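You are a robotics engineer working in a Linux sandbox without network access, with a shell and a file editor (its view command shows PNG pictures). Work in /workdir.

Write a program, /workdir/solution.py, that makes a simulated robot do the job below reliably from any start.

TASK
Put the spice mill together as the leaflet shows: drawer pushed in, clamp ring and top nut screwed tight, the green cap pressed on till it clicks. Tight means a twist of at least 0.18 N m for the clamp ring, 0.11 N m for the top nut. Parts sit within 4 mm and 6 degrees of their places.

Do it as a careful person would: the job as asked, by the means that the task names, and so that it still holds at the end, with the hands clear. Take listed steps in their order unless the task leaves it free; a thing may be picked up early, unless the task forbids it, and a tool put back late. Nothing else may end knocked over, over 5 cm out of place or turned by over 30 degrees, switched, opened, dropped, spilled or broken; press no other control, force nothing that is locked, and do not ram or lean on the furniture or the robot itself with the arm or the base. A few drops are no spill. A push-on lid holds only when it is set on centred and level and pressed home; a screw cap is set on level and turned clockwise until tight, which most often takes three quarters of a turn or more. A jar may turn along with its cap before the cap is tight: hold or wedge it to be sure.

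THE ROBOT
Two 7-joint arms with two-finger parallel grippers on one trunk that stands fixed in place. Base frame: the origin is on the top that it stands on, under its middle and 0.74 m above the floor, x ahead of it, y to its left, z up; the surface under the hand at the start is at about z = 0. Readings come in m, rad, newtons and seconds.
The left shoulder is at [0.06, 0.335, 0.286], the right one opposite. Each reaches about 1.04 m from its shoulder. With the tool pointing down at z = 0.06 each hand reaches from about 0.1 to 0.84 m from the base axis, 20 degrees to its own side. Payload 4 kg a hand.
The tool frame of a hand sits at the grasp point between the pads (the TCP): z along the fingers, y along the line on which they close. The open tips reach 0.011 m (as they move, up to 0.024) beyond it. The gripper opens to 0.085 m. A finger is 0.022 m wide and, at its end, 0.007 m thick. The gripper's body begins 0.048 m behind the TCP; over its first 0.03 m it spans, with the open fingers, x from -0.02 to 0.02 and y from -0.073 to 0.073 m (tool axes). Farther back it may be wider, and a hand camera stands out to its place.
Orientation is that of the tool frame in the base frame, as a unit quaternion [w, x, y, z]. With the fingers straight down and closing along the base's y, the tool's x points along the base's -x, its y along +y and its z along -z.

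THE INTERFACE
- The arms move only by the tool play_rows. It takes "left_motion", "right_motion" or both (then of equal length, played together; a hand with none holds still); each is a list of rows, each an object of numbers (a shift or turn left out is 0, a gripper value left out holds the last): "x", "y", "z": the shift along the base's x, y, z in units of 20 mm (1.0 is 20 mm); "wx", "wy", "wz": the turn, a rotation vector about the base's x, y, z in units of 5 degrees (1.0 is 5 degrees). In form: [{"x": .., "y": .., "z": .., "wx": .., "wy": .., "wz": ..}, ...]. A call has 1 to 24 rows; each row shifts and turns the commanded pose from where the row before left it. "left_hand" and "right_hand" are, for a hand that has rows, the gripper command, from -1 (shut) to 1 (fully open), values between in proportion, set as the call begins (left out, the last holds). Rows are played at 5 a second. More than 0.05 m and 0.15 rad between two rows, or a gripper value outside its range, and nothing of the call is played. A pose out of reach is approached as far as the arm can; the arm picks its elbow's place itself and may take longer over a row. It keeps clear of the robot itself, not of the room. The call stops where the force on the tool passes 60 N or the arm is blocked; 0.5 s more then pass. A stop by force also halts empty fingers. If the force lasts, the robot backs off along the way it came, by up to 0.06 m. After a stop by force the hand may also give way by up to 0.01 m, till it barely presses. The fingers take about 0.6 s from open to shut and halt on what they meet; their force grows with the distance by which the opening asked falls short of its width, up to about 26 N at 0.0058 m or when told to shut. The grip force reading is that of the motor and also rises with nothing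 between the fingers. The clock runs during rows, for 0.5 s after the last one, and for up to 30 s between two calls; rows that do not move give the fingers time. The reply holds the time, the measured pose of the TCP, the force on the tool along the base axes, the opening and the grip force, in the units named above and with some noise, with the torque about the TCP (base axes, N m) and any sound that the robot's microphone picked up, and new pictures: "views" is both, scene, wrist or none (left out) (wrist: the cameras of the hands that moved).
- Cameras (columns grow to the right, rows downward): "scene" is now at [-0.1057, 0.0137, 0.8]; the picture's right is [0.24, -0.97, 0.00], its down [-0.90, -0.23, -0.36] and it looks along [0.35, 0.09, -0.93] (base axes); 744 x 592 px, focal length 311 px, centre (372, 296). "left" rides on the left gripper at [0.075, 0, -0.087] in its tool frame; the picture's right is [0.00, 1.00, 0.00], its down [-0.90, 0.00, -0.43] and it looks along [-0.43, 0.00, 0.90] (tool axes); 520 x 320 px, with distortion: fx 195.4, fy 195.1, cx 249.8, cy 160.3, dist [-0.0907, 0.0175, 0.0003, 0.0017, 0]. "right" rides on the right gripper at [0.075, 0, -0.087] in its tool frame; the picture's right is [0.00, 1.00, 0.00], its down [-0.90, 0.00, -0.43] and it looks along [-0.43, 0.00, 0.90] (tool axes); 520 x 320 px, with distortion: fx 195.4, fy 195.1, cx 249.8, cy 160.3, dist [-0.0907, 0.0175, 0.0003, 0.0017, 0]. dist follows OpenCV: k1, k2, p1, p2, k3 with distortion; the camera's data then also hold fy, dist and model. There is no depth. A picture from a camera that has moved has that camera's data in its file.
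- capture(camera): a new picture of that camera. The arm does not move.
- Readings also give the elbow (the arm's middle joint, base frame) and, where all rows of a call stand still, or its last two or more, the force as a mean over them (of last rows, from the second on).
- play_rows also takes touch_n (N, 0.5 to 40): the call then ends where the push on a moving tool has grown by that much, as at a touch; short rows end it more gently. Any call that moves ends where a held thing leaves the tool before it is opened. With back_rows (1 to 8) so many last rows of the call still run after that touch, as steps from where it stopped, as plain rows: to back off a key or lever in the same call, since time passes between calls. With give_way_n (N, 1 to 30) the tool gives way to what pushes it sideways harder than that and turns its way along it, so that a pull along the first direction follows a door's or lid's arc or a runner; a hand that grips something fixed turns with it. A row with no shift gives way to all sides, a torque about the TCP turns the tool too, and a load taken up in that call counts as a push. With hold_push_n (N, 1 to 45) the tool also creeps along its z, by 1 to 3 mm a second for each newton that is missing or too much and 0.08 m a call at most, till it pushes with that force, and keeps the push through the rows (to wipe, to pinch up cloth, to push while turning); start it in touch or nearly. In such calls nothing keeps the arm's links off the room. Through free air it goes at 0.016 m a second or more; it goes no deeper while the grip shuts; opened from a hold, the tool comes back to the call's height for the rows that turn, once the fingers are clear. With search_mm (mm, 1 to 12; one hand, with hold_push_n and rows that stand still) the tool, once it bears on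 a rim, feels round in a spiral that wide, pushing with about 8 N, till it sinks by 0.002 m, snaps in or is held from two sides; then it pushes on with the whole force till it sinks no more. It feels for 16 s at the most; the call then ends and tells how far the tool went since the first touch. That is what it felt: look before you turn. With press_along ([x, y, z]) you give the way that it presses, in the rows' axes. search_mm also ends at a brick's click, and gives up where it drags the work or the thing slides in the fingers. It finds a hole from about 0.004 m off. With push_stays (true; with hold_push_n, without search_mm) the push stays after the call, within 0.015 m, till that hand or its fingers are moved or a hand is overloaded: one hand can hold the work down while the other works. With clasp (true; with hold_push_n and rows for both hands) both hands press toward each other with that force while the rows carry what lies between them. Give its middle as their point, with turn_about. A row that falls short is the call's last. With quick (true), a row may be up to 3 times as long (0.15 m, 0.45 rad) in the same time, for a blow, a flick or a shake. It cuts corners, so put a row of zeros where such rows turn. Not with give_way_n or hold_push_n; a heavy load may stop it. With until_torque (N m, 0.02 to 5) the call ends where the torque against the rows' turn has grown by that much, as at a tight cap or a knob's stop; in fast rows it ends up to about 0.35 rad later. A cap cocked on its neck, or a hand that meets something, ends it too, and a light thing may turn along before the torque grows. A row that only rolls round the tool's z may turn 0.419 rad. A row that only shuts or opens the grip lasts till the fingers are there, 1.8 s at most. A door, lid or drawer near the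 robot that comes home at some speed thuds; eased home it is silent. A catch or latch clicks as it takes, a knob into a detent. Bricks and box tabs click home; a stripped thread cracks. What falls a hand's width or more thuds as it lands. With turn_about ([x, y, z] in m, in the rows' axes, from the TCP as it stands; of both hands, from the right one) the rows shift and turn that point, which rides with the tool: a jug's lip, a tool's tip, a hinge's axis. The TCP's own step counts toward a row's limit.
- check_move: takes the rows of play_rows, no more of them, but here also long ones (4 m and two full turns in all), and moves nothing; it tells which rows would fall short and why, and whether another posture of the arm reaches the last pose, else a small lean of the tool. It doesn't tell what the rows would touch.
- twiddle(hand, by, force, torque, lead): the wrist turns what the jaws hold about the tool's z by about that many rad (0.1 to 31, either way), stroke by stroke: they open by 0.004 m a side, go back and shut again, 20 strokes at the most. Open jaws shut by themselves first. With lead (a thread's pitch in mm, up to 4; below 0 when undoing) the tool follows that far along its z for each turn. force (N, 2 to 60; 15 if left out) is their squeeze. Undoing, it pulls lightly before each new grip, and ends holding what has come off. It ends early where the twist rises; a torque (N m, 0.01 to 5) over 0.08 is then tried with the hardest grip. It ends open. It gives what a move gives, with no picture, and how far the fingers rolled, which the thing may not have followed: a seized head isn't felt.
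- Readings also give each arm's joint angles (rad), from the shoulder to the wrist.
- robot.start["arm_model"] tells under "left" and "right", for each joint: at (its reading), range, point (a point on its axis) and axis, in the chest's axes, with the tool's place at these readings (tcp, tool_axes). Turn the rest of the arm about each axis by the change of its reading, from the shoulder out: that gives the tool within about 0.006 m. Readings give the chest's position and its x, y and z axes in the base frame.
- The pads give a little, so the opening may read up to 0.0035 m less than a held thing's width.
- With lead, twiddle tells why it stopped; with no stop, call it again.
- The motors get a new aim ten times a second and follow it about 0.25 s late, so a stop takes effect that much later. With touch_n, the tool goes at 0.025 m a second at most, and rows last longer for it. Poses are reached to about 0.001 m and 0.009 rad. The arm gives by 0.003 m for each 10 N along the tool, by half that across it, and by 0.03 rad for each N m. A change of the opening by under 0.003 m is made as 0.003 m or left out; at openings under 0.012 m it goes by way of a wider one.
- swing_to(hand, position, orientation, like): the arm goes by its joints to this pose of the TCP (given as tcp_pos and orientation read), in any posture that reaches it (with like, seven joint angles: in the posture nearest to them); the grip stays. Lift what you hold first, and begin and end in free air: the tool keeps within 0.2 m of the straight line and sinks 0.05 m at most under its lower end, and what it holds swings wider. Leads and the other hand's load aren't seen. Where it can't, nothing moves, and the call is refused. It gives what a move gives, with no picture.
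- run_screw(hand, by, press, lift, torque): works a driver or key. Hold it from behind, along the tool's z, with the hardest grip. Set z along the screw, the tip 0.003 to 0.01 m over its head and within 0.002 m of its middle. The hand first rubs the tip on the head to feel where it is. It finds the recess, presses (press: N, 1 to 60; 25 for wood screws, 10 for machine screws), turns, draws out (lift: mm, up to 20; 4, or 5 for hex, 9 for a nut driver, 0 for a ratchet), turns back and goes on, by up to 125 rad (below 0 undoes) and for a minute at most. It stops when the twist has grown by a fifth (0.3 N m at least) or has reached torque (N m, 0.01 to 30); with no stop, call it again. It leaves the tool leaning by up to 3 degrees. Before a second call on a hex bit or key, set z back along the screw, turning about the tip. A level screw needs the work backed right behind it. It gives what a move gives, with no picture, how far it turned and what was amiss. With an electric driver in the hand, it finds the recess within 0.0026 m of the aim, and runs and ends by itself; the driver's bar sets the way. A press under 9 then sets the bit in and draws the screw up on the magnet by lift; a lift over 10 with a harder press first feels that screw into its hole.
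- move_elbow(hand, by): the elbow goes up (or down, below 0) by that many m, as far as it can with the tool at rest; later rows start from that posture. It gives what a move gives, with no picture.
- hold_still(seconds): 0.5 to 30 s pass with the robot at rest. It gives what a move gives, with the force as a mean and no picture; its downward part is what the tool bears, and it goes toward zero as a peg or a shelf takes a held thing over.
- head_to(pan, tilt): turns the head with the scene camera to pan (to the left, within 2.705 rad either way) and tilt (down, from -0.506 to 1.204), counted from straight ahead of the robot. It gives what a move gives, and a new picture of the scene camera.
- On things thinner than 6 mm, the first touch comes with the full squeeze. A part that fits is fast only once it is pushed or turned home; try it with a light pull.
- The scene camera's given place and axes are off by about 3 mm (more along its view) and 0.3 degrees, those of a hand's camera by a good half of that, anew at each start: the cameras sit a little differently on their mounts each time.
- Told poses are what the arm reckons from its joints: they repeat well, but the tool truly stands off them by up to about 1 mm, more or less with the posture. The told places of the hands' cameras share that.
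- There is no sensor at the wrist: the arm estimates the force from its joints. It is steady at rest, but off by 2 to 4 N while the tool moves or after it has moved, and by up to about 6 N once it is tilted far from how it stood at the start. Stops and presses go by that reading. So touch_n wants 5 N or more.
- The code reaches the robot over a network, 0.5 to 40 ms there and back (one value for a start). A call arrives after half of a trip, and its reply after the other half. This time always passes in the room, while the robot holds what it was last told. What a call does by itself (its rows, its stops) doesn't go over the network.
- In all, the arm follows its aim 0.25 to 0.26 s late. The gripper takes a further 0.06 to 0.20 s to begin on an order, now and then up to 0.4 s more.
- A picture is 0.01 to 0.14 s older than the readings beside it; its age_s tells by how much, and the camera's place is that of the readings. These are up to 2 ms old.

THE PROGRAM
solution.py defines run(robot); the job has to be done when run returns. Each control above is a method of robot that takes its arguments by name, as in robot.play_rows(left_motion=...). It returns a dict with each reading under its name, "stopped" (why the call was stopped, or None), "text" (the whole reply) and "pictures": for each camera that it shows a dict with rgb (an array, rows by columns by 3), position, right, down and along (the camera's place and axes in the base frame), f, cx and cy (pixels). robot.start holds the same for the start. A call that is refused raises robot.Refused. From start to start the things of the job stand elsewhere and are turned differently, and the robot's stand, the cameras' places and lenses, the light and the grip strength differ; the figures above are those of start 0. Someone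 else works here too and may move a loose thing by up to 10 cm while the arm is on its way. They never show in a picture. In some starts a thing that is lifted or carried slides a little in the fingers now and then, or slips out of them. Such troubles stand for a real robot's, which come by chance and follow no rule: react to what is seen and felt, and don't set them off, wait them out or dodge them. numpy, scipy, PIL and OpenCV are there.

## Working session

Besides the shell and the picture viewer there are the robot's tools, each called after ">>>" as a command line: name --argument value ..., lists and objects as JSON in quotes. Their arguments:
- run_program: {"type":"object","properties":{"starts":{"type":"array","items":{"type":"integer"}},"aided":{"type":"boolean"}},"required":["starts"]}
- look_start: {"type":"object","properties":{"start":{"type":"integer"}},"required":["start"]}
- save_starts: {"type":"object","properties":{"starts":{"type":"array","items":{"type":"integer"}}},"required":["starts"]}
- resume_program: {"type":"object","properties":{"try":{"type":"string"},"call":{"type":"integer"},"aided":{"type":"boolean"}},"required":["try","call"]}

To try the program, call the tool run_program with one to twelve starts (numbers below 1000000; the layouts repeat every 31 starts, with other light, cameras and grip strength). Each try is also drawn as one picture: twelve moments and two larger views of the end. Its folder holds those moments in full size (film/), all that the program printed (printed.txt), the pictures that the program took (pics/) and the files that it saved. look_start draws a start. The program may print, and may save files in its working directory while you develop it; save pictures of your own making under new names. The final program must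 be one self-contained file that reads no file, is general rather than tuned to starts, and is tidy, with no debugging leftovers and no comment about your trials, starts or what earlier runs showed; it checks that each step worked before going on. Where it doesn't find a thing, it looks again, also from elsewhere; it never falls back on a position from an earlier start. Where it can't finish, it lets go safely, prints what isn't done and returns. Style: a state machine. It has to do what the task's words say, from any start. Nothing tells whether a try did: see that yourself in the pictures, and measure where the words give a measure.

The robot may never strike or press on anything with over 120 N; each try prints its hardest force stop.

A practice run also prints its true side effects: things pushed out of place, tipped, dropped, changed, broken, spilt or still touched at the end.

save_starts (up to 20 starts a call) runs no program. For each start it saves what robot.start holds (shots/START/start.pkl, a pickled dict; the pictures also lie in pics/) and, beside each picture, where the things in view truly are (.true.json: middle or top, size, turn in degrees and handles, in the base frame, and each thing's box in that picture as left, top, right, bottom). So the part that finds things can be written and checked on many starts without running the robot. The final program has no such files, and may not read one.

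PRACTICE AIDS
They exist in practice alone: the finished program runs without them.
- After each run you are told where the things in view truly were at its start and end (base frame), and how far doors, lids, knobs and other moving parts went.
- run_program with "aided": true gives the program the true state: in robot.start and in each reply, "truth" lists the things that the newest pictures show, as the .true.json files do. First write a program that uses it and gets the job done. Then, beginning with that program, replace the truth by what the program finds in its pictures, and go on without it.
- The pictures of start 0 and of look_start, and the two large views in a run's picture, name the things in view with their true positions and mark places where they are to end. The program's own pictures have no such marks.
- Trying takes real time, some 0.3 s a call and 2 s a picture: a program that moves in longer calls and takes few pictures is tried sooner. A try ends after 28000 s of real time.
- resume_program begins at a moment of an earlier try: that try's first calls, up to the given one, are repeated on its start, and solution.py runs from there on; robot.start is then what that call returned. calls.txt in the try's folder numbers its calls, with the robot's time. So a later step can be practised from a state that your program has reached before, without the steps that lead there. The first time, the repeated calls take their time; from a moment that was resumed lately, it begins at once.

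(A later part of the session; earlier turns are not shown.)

>>> run_program --starts '[105,106]' --aided true

```text
start 105: the program ran to its end; ended at 1692 s after 755 calls; force stops 0; side effects: none; picture: runs/035_start105/film.png
truly, at the start (base frame, m): spice mill box middle [0.169, -0.046, 0.053], turned -2.0 degrees; mill drawer middle [0.312, 0.378, 0.032], turned -118.0 degrees; burr ring middle [0.153, 0.246, 0.023], turned 126.0 degrees; mill spindle middle [0.34, 0.17, 0.078], turned -90.0 degrees; mill hopper middle [0.37, -0.195, 0.035], turned -74.0 degrees; hopper lid middle [0.327, -0.369, 0.024], turned -162.0 degrees; thrust washer middle [0.339, 0.015, 0.016], turned 69.0 degrees; mill crank middle [0.205, -0.399, 0.035], turned 89.0 degrees; lock collar middle [0.207, 0.237, 0.016], turned 149.0 degrees; crank knob middle [0.255, -0.259, 0.025], turned 149.0 degrees; clamp ring middle [0.284, 0.083, 0.02], turned 118.0 degrees; top nut middle [0.16, -0.412, 0.015], turned 29.0 degrees; knob cap middle [0.141, -0.207, 0.008], turned -90.0 degrees; spice mill leaflet middle [0.53, 0.21, 0.133], turned -90.0 degrees; white work board middle [0.29, 0.02, 0.012], turned -90.0 degrees; yellow t-shirt middle [0.26, -0.547, 0.032], its own corners (two of the hem, then the upper outer ends) [[0.265, -0.626, 0.001], [0.256, -0.554, 0.001], [0.359, -0.498, 0.001], [0.184, -0.602, 0.001]], the middle of its top edge [0.283, -0.463, 0.005], 20% lying open
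truly, at the end (base frame, m): spice mill box middle [0.22, -0.082, 0.053], turned -166.0 degrees; mill drawer middle [0.215, -0.062, 0.042], turned -166.0 degrees; mill hopper middle [0.219, -0.081, 0.121], turned 31.0 degrees; hopper lid middle [0.219, -0.08, 0.15], turned 165.0 degrees; thrust washer middle [0.219, -0.08, 0.166], turned 17.0 degrees; mill crank middle [0.208, -0.048, 0.192], turned 110.0 degrees; lock collar middle [0.219, -0.08, 0.188], turned -40.0 degrees; crank knob middle [0.197, -0.019, 0.192], turned -128.0 degrees; clamp ring middle [0.22, -0.082, 0.096], turned 71.0 degrees; top nut middle [0.219, -0.079, 0.205], turned -148.0 degrees; knob cap middle [0.328, -0.24, 0.019], turned -17.0 degrees; yellow t-shirt middle [0.26, -0.547, 0.032], its own corners (two of the hem, then the upper outer ends) [[0.265, -0.626, 0.001], [0.256, -0.554, 0.001], [0.359, -0.498, 0.001], [0.184, -0.602, 0.001]], the middle of its top edge [0.283, -0.463, 0.005], 20% lying open; checked towel middle [0.275, 0.57, 0.024], its own corners [[0.172, 0.657, 0.005], [0.249, 0.577, 0.001], [0.393, 0.578, 0.001], [0.309, 0.462, 0.002]], 16% lying open
Mishap (put the knob on): the knob does not go on
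Mishap (press the cap on): the cap does not click
Mishap (press the cap on): the cap does not click
Mishap (press the cap on): the cap does not click
Mishap (press the cap on): the cap does not click
Mishap (press the cap on): the cap does not click
Not done: press the cap on; turn the crank to its place; check the finished mill
FAILED []

start 106: the program ran to its end; ended at 1495 s after 668 calls; force stops 0; side effects: none; picture: runs/035_start106/film.png
truly, at the start (base frame, m): spice mill box middle [0.191, 0.119, 0.052], turned 66.0 degrees; mill drawer middle [0.341, 0.484, 0.032], turned -114.0 degrees; burr ring middle [0.189, 0.405, 0.018], turned 65.0 degrees; mill spindle middle [0.39, 0.32, 0.078], turned -90.0 degrees; mill hopper middle [0.505, -0.055, 0.03], turned 174.0 degrees; hopper lid middle [0.351, 0.051, 0.024], turned -6.0 degrees; thrust washer middle [0.383, 0.389, 0.016], turned 79.0 degrees; mill crank middle [0.201, -0.12, 0.035], turned -2.0 degrees; lock collar middle [0.321, 0.375, 0.016], turned -179.0 degrees; crank knob middle [0.288, -0.133, 0.025], turned 177.0 degrees; clamp ring middle [0.321, 0.311, 0.02], turned 127.0 degrees; top nut middle [0.294, -0.228, 0.021], turned -3.0 degrees; knob cap middle [0.163, -0.216, 0.008], turned 80.0 degrees; spice mill leaflet middle [0.58, 0.36, 0.133], turned -90.0 degrees; white work board middle [0.34, 0.17, 0.012], turned -90.0 degrees
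truly, at the end (base frame, m): spice mill box middle [0.307, 0.036, 0.053], turned 154.0 degrees; mill drawer middle [0.316, 0.054, 0.042], turned 154.0 degrees; mill hopper middle [0.308, 0.036, 0.121], turned -109.0 degrees; hopper lid middle [0.309, 0.036, 0.15], turned -4.0 degrees; thrust washer middle [0.309, 0.036, 0.166], turned -57.0 degrees; mill crank middle [0.343, 0.035, 0.192], turned -1.0 degrees; crank knob middle [0.374, 0.034, 0.191], turned -139.0 degrees; clamp ring middle [0.307, 0.036, 0.096], turned 94.0 degrees; top nut middle [0.31, 0.036, 0.205], turned -52.0 degrees; knob cap middle [0.339, -0.15, 0.019], turned 106.0 degrees; checked towel middle [0.325, 0.72, 0.024], its own corners [[0.222, 0.807, 0.005], [0.299, 0.727, 0.001], [0.443, 0.728, 0.001], [0.359, 0.612, 0.002]], 16% lying open; yellow t-shirt middle [0.31, -0.397, 0.032], its own corners (two of the hem, then the upper outer ends) [[0.315, -0.476, 0.001], [0.306, -0.404, 0.001], [0.409, -0.348, 0.001], [0.234, -0.452, 0.001]], the middle of its top edge [0.333, -0.313, 0.005], 20% lying open
Mishap (press the cap on): the cap does not click
Mishap (press the cap on): the cap does not click
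Mishap (press the cap on): the cap does not click
Mishap (press the cap on): the cap does not click
Mishap (press the cap on): the cap does not click
Not done: press the cap on; turn the crank to its place; check the finished mill
FAILED []
```

```bash
cd /workdir; grep -v "mill True\|seated lid True" runs/035_start106/log.txt | cut -c1-220 | head -190
```

```text
STATE SURVEY call 0 t 0.0 real 0
     box at [189 119  51] tilt 8/8 err [-1.7 -0.2 -0.9] yaw 0.1
     drawer at [341 483  32] tilt 0/0 err [ 0.5 -0.9 -0.1] yaw -0.2
     burr ring at [193 404  17] tilt 39/29 err [ 3.6 -0.7 -0.7]
     clamp ring at [321 309  20] tilt 0/0 err [-0.1 -1.7 -0.1]
     spindle at [390 320  77] tilt 0/0 err [-0.1 -0.3 -0.6]
     hopper at [504 -56  29] tilt 14/14 err [-1.5 -1.2 -1.3]
     lid at [350  51  24] tilt 0/0 err [-1.4 -0.4 -0. ]
     thrust washer at [382 388  16] tilt 0/0 err [-0.6 -1.  -0.1]
     crank at [ 198 -121   35] tilt 0/0 err [-2.9 -0.6 -0.2] yaw 0.1
     lock collar at [321 373  16] tilt 0/0 err [ 0.2 -1.6 -0. ]
     top nut at [ 293 -228   21] tilt 0/0 err [-1.2 -0.5 -0.5]
     knob at [ 286 -134   25] tilt 0/0 err [-2.  -0.6 -0. ]
     cap at [ 161 -216    7] tilt 0/134 err [-1.5 -0.3 -1.5]
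STATE BOX call 25 t 47.4 real 127
  #29 t87 inspect box at [189 118  52] tilt 7/8 err [-1.8 -0.6 -0. ] yaw -0.1 q 0.27(t7,b-179,L155) 0.28(t7,b177,L261)
  #37 t105 front at [189 118  52] tilt 7/8 err [-1.8 -0.6 -0. ] yaw -0.1
  #41 t111 inspect lid at [314   6  24] tilt 0/0 err [ 0.5  0.9 -0. ] q 0.33(t0,b-173,L138) 0.31(t0,b-167,L223)
  #45 t122 close_on lid right pitch 0 open 42 now 27.9 True
  #50 t131 set_down lid [ 418. -191.   24.] tilt 0
  #54 t141 close_on box right pitch 0 open 59 now 44.7 True
  #59 t151 set_down box [309.  30.  53.] tilt 0
  #69 t177 calib left [ 0.5 -0.6 -3. ] at [307  31  53] tilt 0/0 err [ 0.3 -0.5 -0. ] yaw -0.3
  #78 t203 calib right [-0.2  1.3 -0.4] at [307  31  53] tilt 0/0 err [ 0.5 -0.2 -0. ] yaw -0.6
STATE DRAWER call 78 t 203.2 real 363
  #84 t223 inspect drawer at [342 483  32] tilt 0/0 err [ 0.6 -0.7  0.1] yaw 0.3 q 0.33(t0,b99,L109) 0.33(t0,b90,L217)
  #88 t237 close_on drawer left pitch 0 open 20 now 6.7 True
  #89 t238 hold drawer True seen [0.9] change [ 0.5  0.1 -0. ] [-0.3 -0.  -0.2] ['0.62/305'] at [342 484  32] tilt 1/0 err [ 0.5 -0.1  0.1] yaw 0.3
  #92 t244 slide drawer kept [ 0.2  0.1 -0.1] [ 0.2 -0.5 -0. ] ['0.72/301'] at [343 158 112] tilt 0/0 err [ 0.4 -0.2 -0.5] yaw 0.4
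  #94 t246 slide drawer kept [ 0.2  0.1 -0.1] [ 0.2 -0.5 -0. ] ['0.72/304'] at [341 157  45] tilt 0/0 err [ 0.4 -1.  -0.3] yaw -0.2
STATE PUSH_DRAWER call 99 t 254.6 real 463
  #101 t256 seated drawer True ['0.67/244'] at [321  79  42] tilt 0/0 err [ 0.3 -1.1  0.1] yaw 0.2
  #110 t269 seated drawer True ['0.65/143'] at [313  50  42] tilt 0/0 err [-1.2 -1.1 -0.1] yaw -0.5
STATE BURR_RING call 110 t 269.4 real 490
  #115 t283 inspect burr ring at [189 405  19] tilt 30/29 err [ 0.3 -0.3  0.8] q 0.23(t30,b-178,L75) 0.25(t30,b-179,L150)
  #118 t298 close_on burr ring left pitch -45 open 50 now 35.9 True
  #124 t311 set_down burr ring [380. 209.  23.] tilt 0
  #128 t317 inspect burr ring at [381 209  23] tilt 0/0 err [-0.5 -0.9 -0. ] q 0.29(t0,b48,L83) 0.33(t0,b75,L176)
  #132 t327 close_on burr ring left pitch 0 open 50 now 35.9 True
  #133 t328 hold burr ring True seen [-1.1] change [-0.4  0.   0. ] [0. 0. 0.] ['0.49/134'] at [381 209  23] tilt 0/0 err [-0.4 -0.5 -0. ]
  #136 t332 slide burr ring kept [-0.   0.   0.4] [ 0. -0.  0.] ['0.63/133'] at [282  54 135] tilt 0/0 err [-0.1 -0.7 -0. ]
  #139 t337 feel_in True [ 0.  -0.  -0.3] F [-0.9  0.3  1.1]
  #144 t342 seated burr ring True ['0.69/118'] at [307  31  89] tilt 0/0 err [-0.3 -0.5  0.1]
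STATE CLAMP_RING call 144 t 342.6 real 606
  #149 t351 inspect clamp ring at [321 310  20] tilt 0/0 err [ 0.5 -0.6 -0. ] q 0.50(t0,b67,L14) 0.46(t0,b155,L90)
  #152 t361 close_on clamp ring left pitch 0 open 68 now 53.1 True
  #153 t361 hold clamp ring True seen [-0.6] change [-0.2 -0.   0. ] [ 0.  0. -0.] ['0.46/184'] at [321 310  20] tilt 0/0 err [ 0.2 -0.7 -0.1]
  #156 t367 slide clamp ring kept [-0.   0.   0.5] [-0. -0.  0.] ['0.45/185'] at [283  55 138] tilt 0/0 err [0.4 0.  0.1]
  #159 t372 feel_in True [-0.5  0.1 -0.1] F [-0.4  0.4  0.2]
STATE TIGHTEN_CLAMP_RING call 159 t 372.0 real 670
  #162 t381 brace right [-47.3  88.1  64.2] [-0.1  0.8 -0.6] F [ 0.6 -0.9 -3.8]
  #163 said: fingers rolled: 9.006 | strokes: 4
  #165 said: fingers rolled: 9.006 | strokes: 4
  #167 said: fingers rolled: 1.082 | strokes: 3 | stopped: the twist at the wrist rose to the torque asked for
  #169 said: fingers rolled: 0.0 | strokes: 2 | stopped: the twist at the wrist rose to the torque asked for
  #178 t509 seated clamp ring True ['0.66/149'] at [307  36  96] tilt 0/0 err [-0.9 -0.5  0.1]
STATE SPINDLE call 178 t 509.9 real 1204
  #182 t517 inspect spindle at [390 319  78] tilt 0/0 err [-0.2 -1.2 -0.5] q 0.44(t0,b166,L52) 0.36(t0,b-170,L106)
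  #186 t530 close_on spindle left pitch 0 open 25 now 10.7 True
  #187 t531 hold spindle True seen [0.2] change [ 0.1 -0.1  0. ] [ 0. -0.  0.] ['0.59/174'] at [391 319  78] tilt 0/0 err [ 0.5 -1.1 -0.5]
  #190 t537 slide spindle kept [-0.  0. -0.] [ 0. -0. -0.] ['0.59/175'] at [284  60 198] tilt 0/0 err [-0.5  0.4  0.1]
  #194 t546 feel_in True [-0.4 -0.7 -0.1] F [-1.6  0.1  1. ]
  #199 t551 seated spindle True ['0.54/135'] at [309  35 132] tilt 0/0 err [ 1.3 -0.7 -0.4]
STATE HOPPER call 199 t 551.6 real 1297
  #204 t559 inspect hopper at [504 -56  29] tilt 14/14 err [-0.6 -1.1 -1.3] q 0.55(t14,b-1,L386) 0.49(t14,b0,L673)
  #208 t578 close_on hopper left pitch 0 open 17 now 4.0 True
  #215 t594 set_down hopper [281. 250.  35.] tilt 0
  #217 t596 inspect hopper at [282 249  35] tilt 0/0 err [ 0.8 -0.2  0. ] q 0.45(t0,b40,L237)
  #220 t601 close_on hopper left pitch 0 open 17 now 4.0 True
  #221 t601 hold hopper True seen [0.3] change [0.1 0.2 0. ] [ 0.6 -0.  -0. ] ['0.52/359'] at [281 249  35] tilt 1/0 err [-0.9  0.  -0. ]
  #224 t608 slide hopper change [-0.2  0.8  2. ] [-1.6 -0.1 -0. ] ['0.80/358'] at [289  66 254] tilt 2/2 err [ 0.5 -0.1 -0.6]
  #230 t627 feel_in True [-0.5  1.2 -1.6] F [ 0.4  0.9 -1.4]
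  #235 t633 seated hopper True ['0.57/363'] at [307  35 121] tilt 0/0 err [ 0.2 -1.3  0.1]
STATE LID call 235 t 633.3 real 1485
  #239 t640 inspect lid at [ 418 -192   24] tilt 0/0 err [-0.4 -0.7 -0. ] q 0.34(t0,b-140,L161) 0.41(t0,b-129,L354)
  #244 t654 close_on lid right pitch 0 open 42 now 27.9 True
  #245 t655 hold lid True seen [0.3] change [ 0.2 -0.   0. ] [-0.  0.  0.] ['0.59/219'] at [ 417 -192   24] tilt 0/0 err [-0.5 -0.6 -0. ]
  #248 t659 slide lid kept [ 0.  -0.   0.2] [ 0. -0.  0.] ['0.69/219'] at [290   6 240] tilt 0/0 err [-0.1 -0.2  0.1]
  #253 t673 peck True at 4.2 x 1 [ 0.  -0.2]
  #254 t674 feel_in True [ 0.6  0.1 -0.2] F [0.6 0.  0. ]
STATE THRUST_WASHER call 259 t 679.3 real 1608
  #262 t688 inspect thrust washer at [384 388  16] tilt 0/0 err [ 0.6 -0.6  0. ] q 0.58(t0,b119,L64)
  #265 t693 close_on thrust washer left pitch 0 open 38 now 23.5 True
  #266 t693 hold thrust washer True seen [-0.5] change [-0.3 -0.1  0. ] [-0.  0.  0.] ['0.63/69'] at [384 388  16] tilt 0/1 err [-0.2 -0.9 -1. ]
  #269 t700 slide thrust washer kept [-0.   0.  -0.2] [-0.  0.  0.] ['0.72/68'] at [284  61 233] tilt 0/1 err [-0.5  0.1 -0.8]
  #273 t709 peck True at 7.7 x 1 [-0.6 -0.1]
  #274 t711 feel_in True [-0.4 -0.5 -1. ] F [-0.2  0.1  0.5]
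  #279 t716 seated thrust washer True ['0.52/59'] at [308  35 166] tilt 0/0 err [-0.3 -0.6  0.1]
STATE CRANK call 279 t 716.9 real 1710
  #283 t723 inspect crank at [ 199 -121   35] tilt 0/0 err [-1.5 -1.  -0.2] yaw -0.2 q 0.41(t0,b-102,L15) 0.45(t0,b-24,L47)
  #287 t737 close_on crank left pitch 0 open 36 now 22.5 True
  #288 t737 hold crank True seen [-0.8] change [-0.5  0.2 -0. ] [-0.  -0.  -0.7] ['0.63/164'] at [ 200 -120   35] tilt 0/0 err [-1.  -0.5 -0.2] yaw 0.3
  #291 t744 slide crank kept [ 0.   0.1 -0.9] [-0.2 -0.5 -0. ] ['0.81/164'] at [261  83 250] tilt 0/0 err [-0.1 -0.1  0.1] yaw 0.0
  #294 t751 feel_in True [-0.2  0.   1. ] F [-0.2 -0.1  0.9]
  #299 t757 seated crank True ['0.72/188'] at [285  58 193] tilt 0/3 err [ 1.4 -1.6  0.9] yaw -0.3
STATE LOCK_COLLAR call 299 t 757.5 real 1812
  #304 t766 inspect lock collar at [322 374  16] tilt 0/0 err [ 0.9 -0.8  0. ] q 0.25(t0,b-22,L25) 0.45(t0,b11,L67)
  #308 t777 close_on lock collar left pitch 0 open 34 now 19.9 True
  #309 t778 hold lock collar True seen [0.] change [ 0. -0.  0.] [-0. -0.  0.] ['0.50/45'] at [322 374  16] tilt 0/0 err [ 0.1 -0.7  0. ]
  #312 t785 seated crank True ['0.70/186'] at [285  59 193] tilt 0/3 err [ 1.  -1.2  0.9] yaw -0.1
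  #312 t785 slide lock collar kept [-0.   0.   0.9] [-0. -0. -0.] ['0.65/46'] at [284  60 233] tilt 0/0 err [-0.3 -0.4 -0.6]
  #315 t792 feel_in True [-0.1  0.4 -0.4] F [0.  0.7 1.2]
  #320 t798 seated lock collar True ['0.41/47'] at [306  36 187] tilt 0/3 err [-0.9  0.   0.2]
STATE TOP_NUT call 320 t 798.0 real 1901
  #322 t802 inspect top nut at [ 294 -229   21] tilt 0/0 err [-0.4 -0.7 -0.5] q 0.43(t0,b-133,L79)
  #326 t812 close_on top nut left pitch 0 open 42 now 27.5 True
  #327 t813 hold top nut True seen [-0.3] change [-0.1  0.1 -0. ] [0. 0. 0.] ['0.56/81'] at [ 294 -229   20] tilt 0/0 err [-0.2 -0.6 -0.6]
  #330 t820 seated crank True ['0.69/130'] at [287  56 193] tilt 0/3 err [ 2.8 -3.7  1. ] yaw -1.4
  #330 t820 slide top nut kept [ 0.   0.  -0.4] [ 0. -0.  0.] ['0.64/81'] at [283  59 242] tilt 0/0 err [-0.  -0.5  0. ]
  #333 t825 feel_in True [ 0.1 -0.  -1.2] F [-0.2  0.2 -0.2]
STATE TIGHTEN_TOP_NUT call 333 t 825.5 real 1969
  #334 t826 seated crank True ['0.64/166'] at [286  58 193] tilt 0/2 err [ 1.1 -1.4 -0. ] yaw 0.9
  #337 t839 brace right [-58.9  48.5 169. ] [-0.4  0.9 -0.3] F [ 0.5 -1.8 -2.8]
  #338 said: fingers rolled: 1.501 | strokes: 2
  #340 said: fingers rolled: 1.501 | strokes: 2
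  #349 t870 seated top nut True ['0.87/64'] at [310  35 205] tilt 0/1 err [-0.  -0.5  0.2]
STATE KNOB call 349 t 870.4 real 2157
  #351 t873 inspect knob at [ 288 -134   25] tilt 0/0 err [-0.1 -0.8  0. ] q 0.42(t0,b-75,L39)
  #356 t889 close_on knob right pitch 0 open 40 now 26.0 True
  #357 t890 hold knob True seen [0.1] change [ 0.  -0.1 -0. ] [-0. -0. -0.] ['0.49/59'] at [ 288 -134   25] tilt 0/1 err [-0.2 -0.8  0. ]
  #360 t897 seated crank True ['0.63/42'] at [336  33 193] tilt 0/3 err [-5.5 -1.3  1. ] yaw -3.7
  #360 t897 slide knob kept [-0.   0.1  0.2] [ 0. -0. -0.] ['0.63/59'] at [233  96 262] tilt 0/1 err [-0.5  0.3 -0.3]
  #362 t900 seated crank True ['0.56/154'] at [340  35 193] tilt 0/3 err [-1.6  1.1  1. ] yaw -1.3
  #362 t900 slide knob kept [-0.  -0.   0.2] [-0. -0.  0.] ['0.66/59'] at [336  46 262] tilt 0/1 err [-0.6  0.6 -0.5]
  #371 t916 peck False at 28.7 x 6 [-0.3 -1. ]
  #371 t916 feel_in False [-0.3 -1.  28. ] F [ 3.6 -0.6  5.1]
  #375 t924 seated crank True ['0.60/166'] at [340  32 193] tilt 0/4 err [-2.  -1.6  1. ] yaw 3.3
  #375 t924 slide knob kept [-0.  -0.1  0.2] [-0. -0.  0.] ['0.66/59'] at [402  15 261] tilt 0/1 err [ 0.5 -0.8 -0.4]
  #393 t955 peck True at 30.0 x 15 [-1.8  0.2]
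  #395 t961 feel_in True [-1.1  0.2 -3.6] F [ 1.2 -0.7  1.8]
  #400 t965 seated knob True ['0.51/66'] at [372  31 194] tilt 0/4 err [-0.2 -1.3  2.2]
STATE CAP call 400 t 965.8 real 2483
  #404 t972 inspect cap at [ 164 -217    8] tilt 135/134 err [ 0.5 -0.6 -0.3] q 0.48(t136,b-20,L24) 0.46(t135,b-19,L46)
  #409 t987 close_on cap right pitch 105 open 30 now 16.0 True
  #415 t1000 set_down cap [ 338. -150.   20.] tilt 89
  #422 t1010 inspect cap at [ 340 -151   20] tilt 91/90 err [ 0.4 -0.2 -0.1] q 0.42(t90,b104,L8) 0.29(t90,b103,L18) 0.34(t91,b105,L48)
  #426 t1024 close_on cap right pitch -75 open 30 now 15.5 True
  #432 t1034 set_down cap [ 338. -150.   22.] tilt 30
  #436 t1040 inspect cap at [ 340 -154   19] tilt 0/0 err [ 0.2 -0.1 -0.4] q 0.54(t0,b-138,L14) 0.47(t0,b150,L31)
  #440 t1051 close_on cap right pitch 0 open 30 now 15.5 True
  #441 t1052 hold cap True seen [-0.2] change [-0.  0. -0.] [ 0.  0. -0.] ['0.31/39'] at [ 340 -154   19] tilt 0/0 err [ 0.2 -0.1 -0.4]
  #444 t1057 seated crank True ['0.56/172'] at [341  32 193] tilt 0/4 err [ 0.1 -1.6  1. ] yaw 0.2
  #444 t1057 slide cap kept [-0.  -0.  -0.3] [ 0. -0.  0.] ['0.61/39'] at [401  14 255] tilt 0/0 err [0.3 0.1 0.1]
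  #447 t1063 feel_in True [-0.2  0.6  0.6] F [0.4 0.  0.6]
  RAISE the cap does not click
MISHAP in CAP call 451
STATE RECOVER call 451 t 1071.2 real 2731
  #457 t1081 set_down cap [ 338. -150.   18.] tilt 0
     cap at [ 339 -150   19] tilt 0/0 err [-0.4 -0.5 -0.5]
STATE CAP call 483 t 1128.8 real 2833
  #487 t1136 inspect cap at [ 339 -150   18] tilt 0/0 err [ 0.1 -0.4 -0.5] q 0.37(t0,b-115,L12) 0.50(t0,b-127,L41)
  #491 t1143 close_on cap right pitch 0 open 30 now 15.5 True
  #492 t1144 hold cap True seen [-0.7] change [-0.1 -0.  -0. ] [-0. -0.  0.] ['0.38/39'] at [ 339 -151   18] tilt 0/0 err [-0.1 -0.6 -0.5]
  #496 t1151 seated crank True ['0.54/187'] at [342  33 193] tilt 0/4 err [ 0.2 -1.4  1.1] yaw 1.5
  #496 t1151 slide cap change [-0.  -0.  -3.3] [ 0. -0. -0.] ['0.64/53'] at [402  12 258] tilt 0/0 err [ 0.7 -0.8  0.6]
  #499 t1157 feel_in True [-1.1  1.2 -1.7] F [ 1.8 -1.5  3.7]
  RAISE the cap does not click
MISHAP in CAP call 503
STATE RECOVER call 503 t 1164.8 real 2944
  #510 t1181 set_down cap [ 338. -150.   18.] tilt 0
     cap at [ 339 -151   19] tilt 0/0 err [ 0.4 -1.4 -0.5]
STATE CAP call 538 t 1238.9 real 3083
  #542 t1247 inspect cap at [ 340 -151   18] tilt 0/0 err [ 0.7 -0.8 -0.5] q 0.69(t0,b110,L24) 0.66(t0,b-176,L70)
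  #546 t1254 close_on cap right pitch 0 open 30 now 15.5 True
  #547 t1255 hold cap True seen [-0.7] change [-0.1 -0.  -0. ] [-0. -0. -0.] ['0.34/39'] at [ 340 -151   18] tilt 0/0 err [-0.3 -0.8 -0.5]
  #550 t1259 seated crank True ['0.54/188'] at [342  33 193] tilt 0/5 err [-0.7 -0.9  1.1] yaw 1.2
  #550 t1259 slide cap kept [-0.  -0.  -0.8] [-0. -0.  0.] ['0.62/39'] at [403  14 255] tilt 0/0 err [ 0.3  0.  -1. ]
  #553 t1266 feel_in True [-0.6  1.2 -0.8] F [-0.6 -1.   2.1]
  RAISE the cap does not click
MISHAP in CAP call 557
STATE RECOVER call 557 t 1274.5 real 3212
  #564 t1290 set_down cap [ 338. -150.   18.] tilt 0
     cap at [ 337 -148   19] tilt 0/0 err [ 0.2 -0.2 -0.5]
STATE CAP call 592 t 1347.0 real 3364
  #594 t1352 inspect cap at [ 337 -148   19] tilt 0/0 err [ 0.5  0.2 -0.5] q 0.63(t0,b162,L45)
  #598 t1359 close_on cap right pitch 0 open 30 now 15.5 True
  #599 t1360 hold cap True seen [-0.8] change [-0.1 -0.   0. ] [-0. -0.  0.] ['0.37/39'] at [ 337 -148   19] tilt 0/0 err [ 0.1  0.  -0.5]
  #602 t1365 seated crank True ['0.55/193'] at [343  34 193] tilt 0/5 err [-0.2 -1.4  0.1] yaw 1.2
  #602 t1365 slide cap kept [-0.   0.  -1.2] [ 0. -0. -0.] ['0.57/39'] at [403  14 255] tilt 0/0 err [-0.3 -0.6 -0.4]
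  #605 t1371 feel_in True [-0.   0.5 -0.8] F [ 0.5 -1.4  1. ]
  RAISE the cap does not click
MISHAP in CAP call 609
STATE RECOVER call 609 t 1379.4 real 3489
  #615 t1392 set_down cap [ 338. -150.   18.] tilt 0
     cap at [ 337 -152   19] tilt 0/0 err [-0.4 -0.9 -0.5]
STATE CAP call 640 t 1437.0 real 3618
  #644 t1445 inspect cap at [ 337 -152   19] tilt 0/0 err [ 0.1 -0.6 -0.5] q 0.36(t0,b-103,L13) 0.50(t0,b-117,L50)
  #648 t1452 close_on cap right pitch 0 open 30 now 15.5 True
  #649 t1452 hold cap True seen [-1.1] change [-0.2 -0.  -0. ] [-0.  0.  0.] ['0.40/39'] at [ 337 -152   19] tilt 0/0 err [ 0.1 -0.9 -1.5]
  #653 t1459 seated crank True ['0.51/192'] at [342  34 193] tilt 0/5 err [-0.5 -1.5  0.1] yaw 0.5
```

```bash
cd /workdir && awk '$1>=444 && $1<=453 || $1>=497&&$1<=504 || $1>=551&&$1<=558' runs/035_start106/joints.txt | cut -c1-220; echo; grep -n "snap" runs/033_*/joints.txt runs/030_start5/joints.txt runs/031*/joints.txt | cut -c1-260; grep -v "mill True\|seated lid True" runs/035_start105/log.txt | cut -c1-200 | sed -n '/STATE CRANK/,/STATE RECOVER.*/p'
```

```text
444 1057.0 2666 play r 1 [401.3  14.2 274.2] [ 35  27 -16  79   8  76  99] [ 0.1 -1.  -0.4] 0.0155 
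445 1059.3 2671 play r 3 [371.5  31.  256.1] [ 38  27 -17  83   8  72  94] [ 0.5 -0.3  0.4] 0.0155 
446 1060.0 2673 play r 1 [371.7  30.6 248.1] [ 38  27 -17  84   8  71  94] [-0.4 -0.6  0.7] 0.0155 
447 1063.0 2683 play r 12 [372.5  31.3 235.5] [ 38  28 -17  85   8  68  94] [0.4 0.  0.6] 0.0155 stopped in row 12 (right hand): the force on the tool changed by as much as was asked; the commanded pose now lies on the r
448 1066.7 2702 play r 16 [374.4  31.2 226.8] [ 38  28 -17  87   9  66  94] [ 2.8 -0.4  8.9] 0.0155 
449 1068.4 2712 play r 8 [376.3  31.9 226.8] [ 38  28 -17  87   9  66  93] [1.4 0.3 4.2] 0.0155 stopped in row 6 (right hand): the force on the tool changed by as much as was asked; the commanded pose now lies on the row
450 1070.5 2726 play r 8 [376.6  32.  226.6] [ 38  28 -17  87   9  65  93] [ 1.2 -0.2  4.6] 0.0155 stopped in row 8 (right hand): the force on the tool changed by as much as was asked; the commanded pose now lies on the 
451 1071.2 2731 play r 1 [376.3  31.8 227. ] [ 38  28 -17  87   9  66  93] [ 0.5 -0.2  4.6] 0.0155 
452 1072.5 2737 play r 4 [375.8  32.  255.6] [ 38  27 -17  83   8  71  94] [ 0.4 -1.5 -0.5] 0.0155 
453 1075.5 2744 play r 10 [ 341.6 -150.2   61.7] [ 28  28  -6 127   8  24  79] [-0.3 -1.   1. ] 0.0155 
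497 1153.5 2880 play r 3 [372.9  31.4 252. ] [ 48  25  -1  84   1  70 100] [ 1.2 -1.1 -1.6] 0.0155 
498 1154.3 2882 play r 1 [373.1  32.  244. ] [ 48  26  -2  85   1  69 100] [ 0.7 -1.2  2.2] 0.0155 
499 1157.2 2892 play r 12 [374.4  32.4 229.7] [ 48  27  -2  86   1  67 100] [ 1.8 -1.5  3.7] 0.0155 
500 1160.4 2909 play r 15 [376.8  32.5 225.6] [ 47  27  -2  87   1  66 100] [ 1.2 -0.2  4. ] 0.0155 stopped in row 13 (right hand): the force on the tool changed by as much as was asked; the commanded pose now lies on th
501 1162.3 2925 play r 8 [377.4  32.9 225.6] [ 47  27  -2  87   1  66 100] [ 0.  -0.5  4.4] 0.0155 stopped in row 7 (right hand): the force on the tool changed by as much as was asked; the commanded pose now lies on the 
502 1164.1 2939 play r 8 [377.   32.7 226. ] [ 47  27  -2  87   1  66 100] [0.  0.2 3.2] 0.0155 stopped in row 6 (right hand): the force on the tool changed by as much as was asked; the commanded pose now lies on the row
503 1164.8 2944 play r 1 [377.1  32.8 226. ] [ 47  27  -2  87   1  66 100] [0.2 0.  4.2] 0.0155 
504 1166.1 2951 play r 4 [376.1  32.  252.2] [ 47  25  -3  84   1  70 100] [ 0.5 -0.9 -0.5] 0.0155 
551 1262.0 3134 play r 3 [373.   33.7 256.1] [ 37  27 -19  83   9  72  93] [ 1.3 -0.6  0.7] 0.0155 
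552 1262.8 3136 play r 1 [373.   33.4 248.6] [ 37  27 -19  83   9  71  93] [ 0.6  0.  -0.4] 0.0155 
553 1266.0 3150 play r 12 [374.2  33.5 234.3] [ 37  28 -19  85  10  68  93] [-0.6 -1.   2.1] 0.0155 stopped in row 12 (right hand): the force on the tool changed by as much as was asked; the commanded pose now lies on th
554 1269.7 3177 play r 16 [375.8  34.3 228.2] [ 37  28 -19  86  10  66  92] [ 3.6  0.4 13.4] 0.0155 
555 1271.8 3191 play r 8 [376.6  34.8 222.7] [ 37  28 -19  87  10  65  92] [ 4.1  0.7 16.6] 0.0155 
556 1273.8 3206 play r 8 [378.7  35.5 224.2] [ 37  28 -19  87  10  65  92] [ 2.3 -0.9  5.1] 0.0155 stopped in row 7 (right hand): the force on the tool changed by as much as was asked; the commanded pose now lies on the 
557 1274.5 3212 play r 1 [378.8  35.5 224.2] [ 37  28 -19  87  10  65  92] [ 2.5 -0.7  5.3] 0.0155 
558 1276.0 3221 play r 5 [377.7  34.7 254. ] [ 36  27 -20  83  10  70  93] [ 1.5 -0.1 -0.6] 0.0155 

runs/033_start62/joints.txt:894:895 2029.8 5443 play r 16 [205.8 149.4 231.8] [ 83  29  17  82  -9  69 -95] [ 1.1 -1.9 -1.1] 0.0156 heard: snap | stops so far: 1, the hardest at 74 N | stopped in row 13 (right hand): the force on the tool changed by as much as
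runs/033_start70/joints.txt:436:437 1232.5 2669 play l 16 [367.9 -32.8 231.4] [43 27 -9 87  4 67 97] [-1.9  1.1  1.2] 0.0159 heard: snap | stopped in row 14 (left hand): the force on the tool changed by as much as was asked; the commanded pose now lies on the 
STATE CRANK call 244 t 655.8 real 1464
  #249 t667 inspect crank at [ 205 -400   35] tilt 0/0 err [-0.2  0.  -0.2] yaw 0.4 q 0.33(t0,b-138,L46) 0.38(t0,b-100,L60)
  #253 t680 close_on crank right pitch -30 open 21 now 6.7 True
  #258 t690 set_down crank [ 368. -241.   35.] tilt 0
  #264 t699 inspect crank at [ 367 -240   35] tilt 0/0 err [ 0.2  0.  -0.2] yaw 0.1 q 0.45(t0,b-36,L22) 0.49(t0,b-51,L48)
  #268 t709 close_on crank right pitch 0 open 36 now 22.5 True
  #269 t710 hold crank True seen [-2.] change [-1.2  0.1 -0. ] [-0.  -0.  -0.2] ['0.69/164'] at [ 366 -241   35] tilt 0/0 err [-0.9 -0.6 -0.3] yaw 0.5
  #272 t714 slide crank kept [-0.   0.  -0.7] [-0.4 -0.3  0.1] ['0.73/164'] at [ 186 -138  250] tilt 0/1 err [ 0.1  0.1 -0.5] yaw 0.0
  #276 t724 peck True at 10.8 x 1 [-0.1 -1.2]
  #277 t726 feel_in True [-0.5 -0.8  0.6] F [-0.3  0.9  1.2]
  #282 t731 seated crank True ['0.76/188'] at [ 220 -112  193] tilt 0/1 err [-0.  -0.2 -0.3] yaw 0.3
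STATE LOCK_COLLAR call 282 t 731.9 real 1663
  #286 t738 inspect lock collar at [207 236  16] tilt 0/0 err [-0.4 -1.3 -0. ] q 0.57(t0,b59,L29) 0.52(t0,b-165,L74)
  #289 t743 close_on lock collar right pitch 0 open 34 now 19.9 True
  #290 t744 hold lock collar True seen [1.] change [0.5 0.  0. ] [-0. -0.  0.] ['0.55/47'] at [206 236  16] tilt 0/0 err [-0.8 -0.7 -0. ]
  #293 t749 seated crank True ['0.65/182'] at [ 218 -112  193] tilt 0/3 err [-0.3  0.8 -0.3] yaw -0.4
  #293 t749 slide lock collar kept [-0.   0.   0.6] [ 0.  0. -0.] ['0.65/47'] at [ 201 -111  233] tilt 0/0 err [-0.6 -0.3  0.2]
  #296 t756 feel_in True [-0.4  0.2  0.5] F [-0.4 -0.3  1.1]
  #301 t760 seated lock collar True ['0.51/45'] at [219 -80 187] tilt 0/3 err [ 0.   0.1 -0. ]
STATE TOP_NUT call 301 t 760.8 real 1742
  #308 t780 inspect top nut at [ 159 -412   14] tilt 32/32 err [-0.7  0.4 -0.9] q 0.27(t33,b-90,L31) 0.26(t32,b-91,L60)
  #311 t793 close_on top nut right pitch 0 open 42 now 27.5 True
  #316 t802 set_down top nut [ 368. -261.   20.] tilt 0
  #318 t804 inspect top nut at [ 368 -259   20] tilt 0/0 err [-0.2  0.6 -0.5] q 0.56(t0,b-103,L96)
  #322 t815 close_on top nut right pitch 0 open 42 now 27.9 True
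  #323 t816 hold top nut True seen [-1.1] change [-0.4  0.1  0. ] [0. 0. 0.] ['0.49/80'] at [ 368 -260   20] tilt 0/0 err [-0.2  0.2 -0.5]
  #326 t821 seated crank True ['0.67/163'] at [ 217 -112  193] tilt 0/3 err [-0.3  0.8  0.7] yaw 0.8
  #326 t821 slide top nut kept [-0.   0.  -0.8] [-0.  0. -0.] ['0.63/79'] at [ 202 -110  242] tilt 0/0 err [ 0.4 -0.4 -0.3]
  #329 t827 feel_in True [ 0.  -0.2 -0.5] F [-1.   1.9  0.4]
STATE TIGHTEN_TOP_NUT call 329 t 827.0 real 1899
  #330 t827 seated crank True ['0.73/63'] at [ 216 -113  193] tilt 0/3 err [-0.6 -0.7 -0.3] yaw 0.8
  #334 t842 brace left [-45.2 -61.1 170.5] [-0.4 -0.9 -0.3] F [ 0.5 -0.7 -2.2]
  #335 said: fingers rolled: 1.501 | strokes: 2
  #337 said: fingers rolled: 1.501 | strokes: 2
  #346 t877 seated top nut True ['0.76/64'] at [219 -79 205] tilt 0/1 err [-0.3 -0.4 -0. ]
STATE KNOB call 346 t 877.5 real 2099
  #348 t883 inspect knob at [ 255 -259   25] tilt 0/0 err [-0.5 -0.3  0. ] q 0.46(t0,b-48,L48)
  #354 t902 close_on knob left pitch 0 open 40 now 25.2 True
  #355 t903 hold knob True seen [-2.5] change [-1.5  0.1  0. ] [-0. -0. -0.] ['0.69/55'] at [ 256 -259   25] tilt 0/1 err [ 0.8  0.3 -1.1]
  #360 t914 seated crank True ['0.63/130'] at [205 -53 193] tilt 0/3 err [ 1.6 -1.7  0.7] yaw 0.4
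  #360 t914 slide knob kept [-0.  -0.  -1.2] [ 0. -0. -0.] ['0.71/55'] at [ 185 -161  260] tilt 0/1 err [ 0.3 -0.4 -1.2]
  #362 t917 seated crank True ['0.59/145'] at [203 -53 193] tilt 0/3 err [ 0.1 -2.1  0.8] yaw -3.3
  #362 t917 slide knob kept [-0.  -0.  -1.1] [-0. -0.  0.] ['0.73/55'] at [159 -44 260] tilt 0/1 err [-0.  -0.7 -0.9]
  #371 t933 peck False at 28.6 x 6 [ 0.7 -0.1]
  #371 t933 feel_in False [ 0.7 -0.1 27.8] F [-1.6 -0.8  3.5]
  #375 t939 seated crank True ['0.69/184'] at [205 -52 193] tilt 0/3 err [ 0.9 -1.5  0.8] yaw -0.8
  #375 t939 slide knob kept [-0.  -0.1 -0.7] [-0. -0. -0.] ['0.75/55'] at [172   5 260] tilt 0/0 err [ 0.3  1.  -1.2]
  #382 t952 peck True at 29.3 x 4 [-0.9  0.5]
  #398 t979 peck False at 27.1 x 15 [0.2 0.6]
  #398 t979 feel_in False [ 0.2  0.6 26.5] F [-1.7  1.2  6.5]
  #402 t982 seated crank True ['0.72/164'] at [204 -52 193] tilt 0/4 err [ 0.5 -1.9  0.8] yaw -0.9
  #402 t982 slide knob kept [-0.  -0.1 -0.7] [-0. -0. -0.] ['0.75/55'] at [173   6 260] tilt 0/0 err [ 0.2  0.7 -1.1]
  #435 t1040 peck False at 27.8 x 30 [2.  1.2]
  #435 t1040 feel_in False [ 2.   1.2 27.1] F [ 0.  -0.4  6.6]
  RAISE the knob does not go on
MISHAP in KNOB call 436
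STATE RECOVER call 436 t 1041.6 real 2781
```

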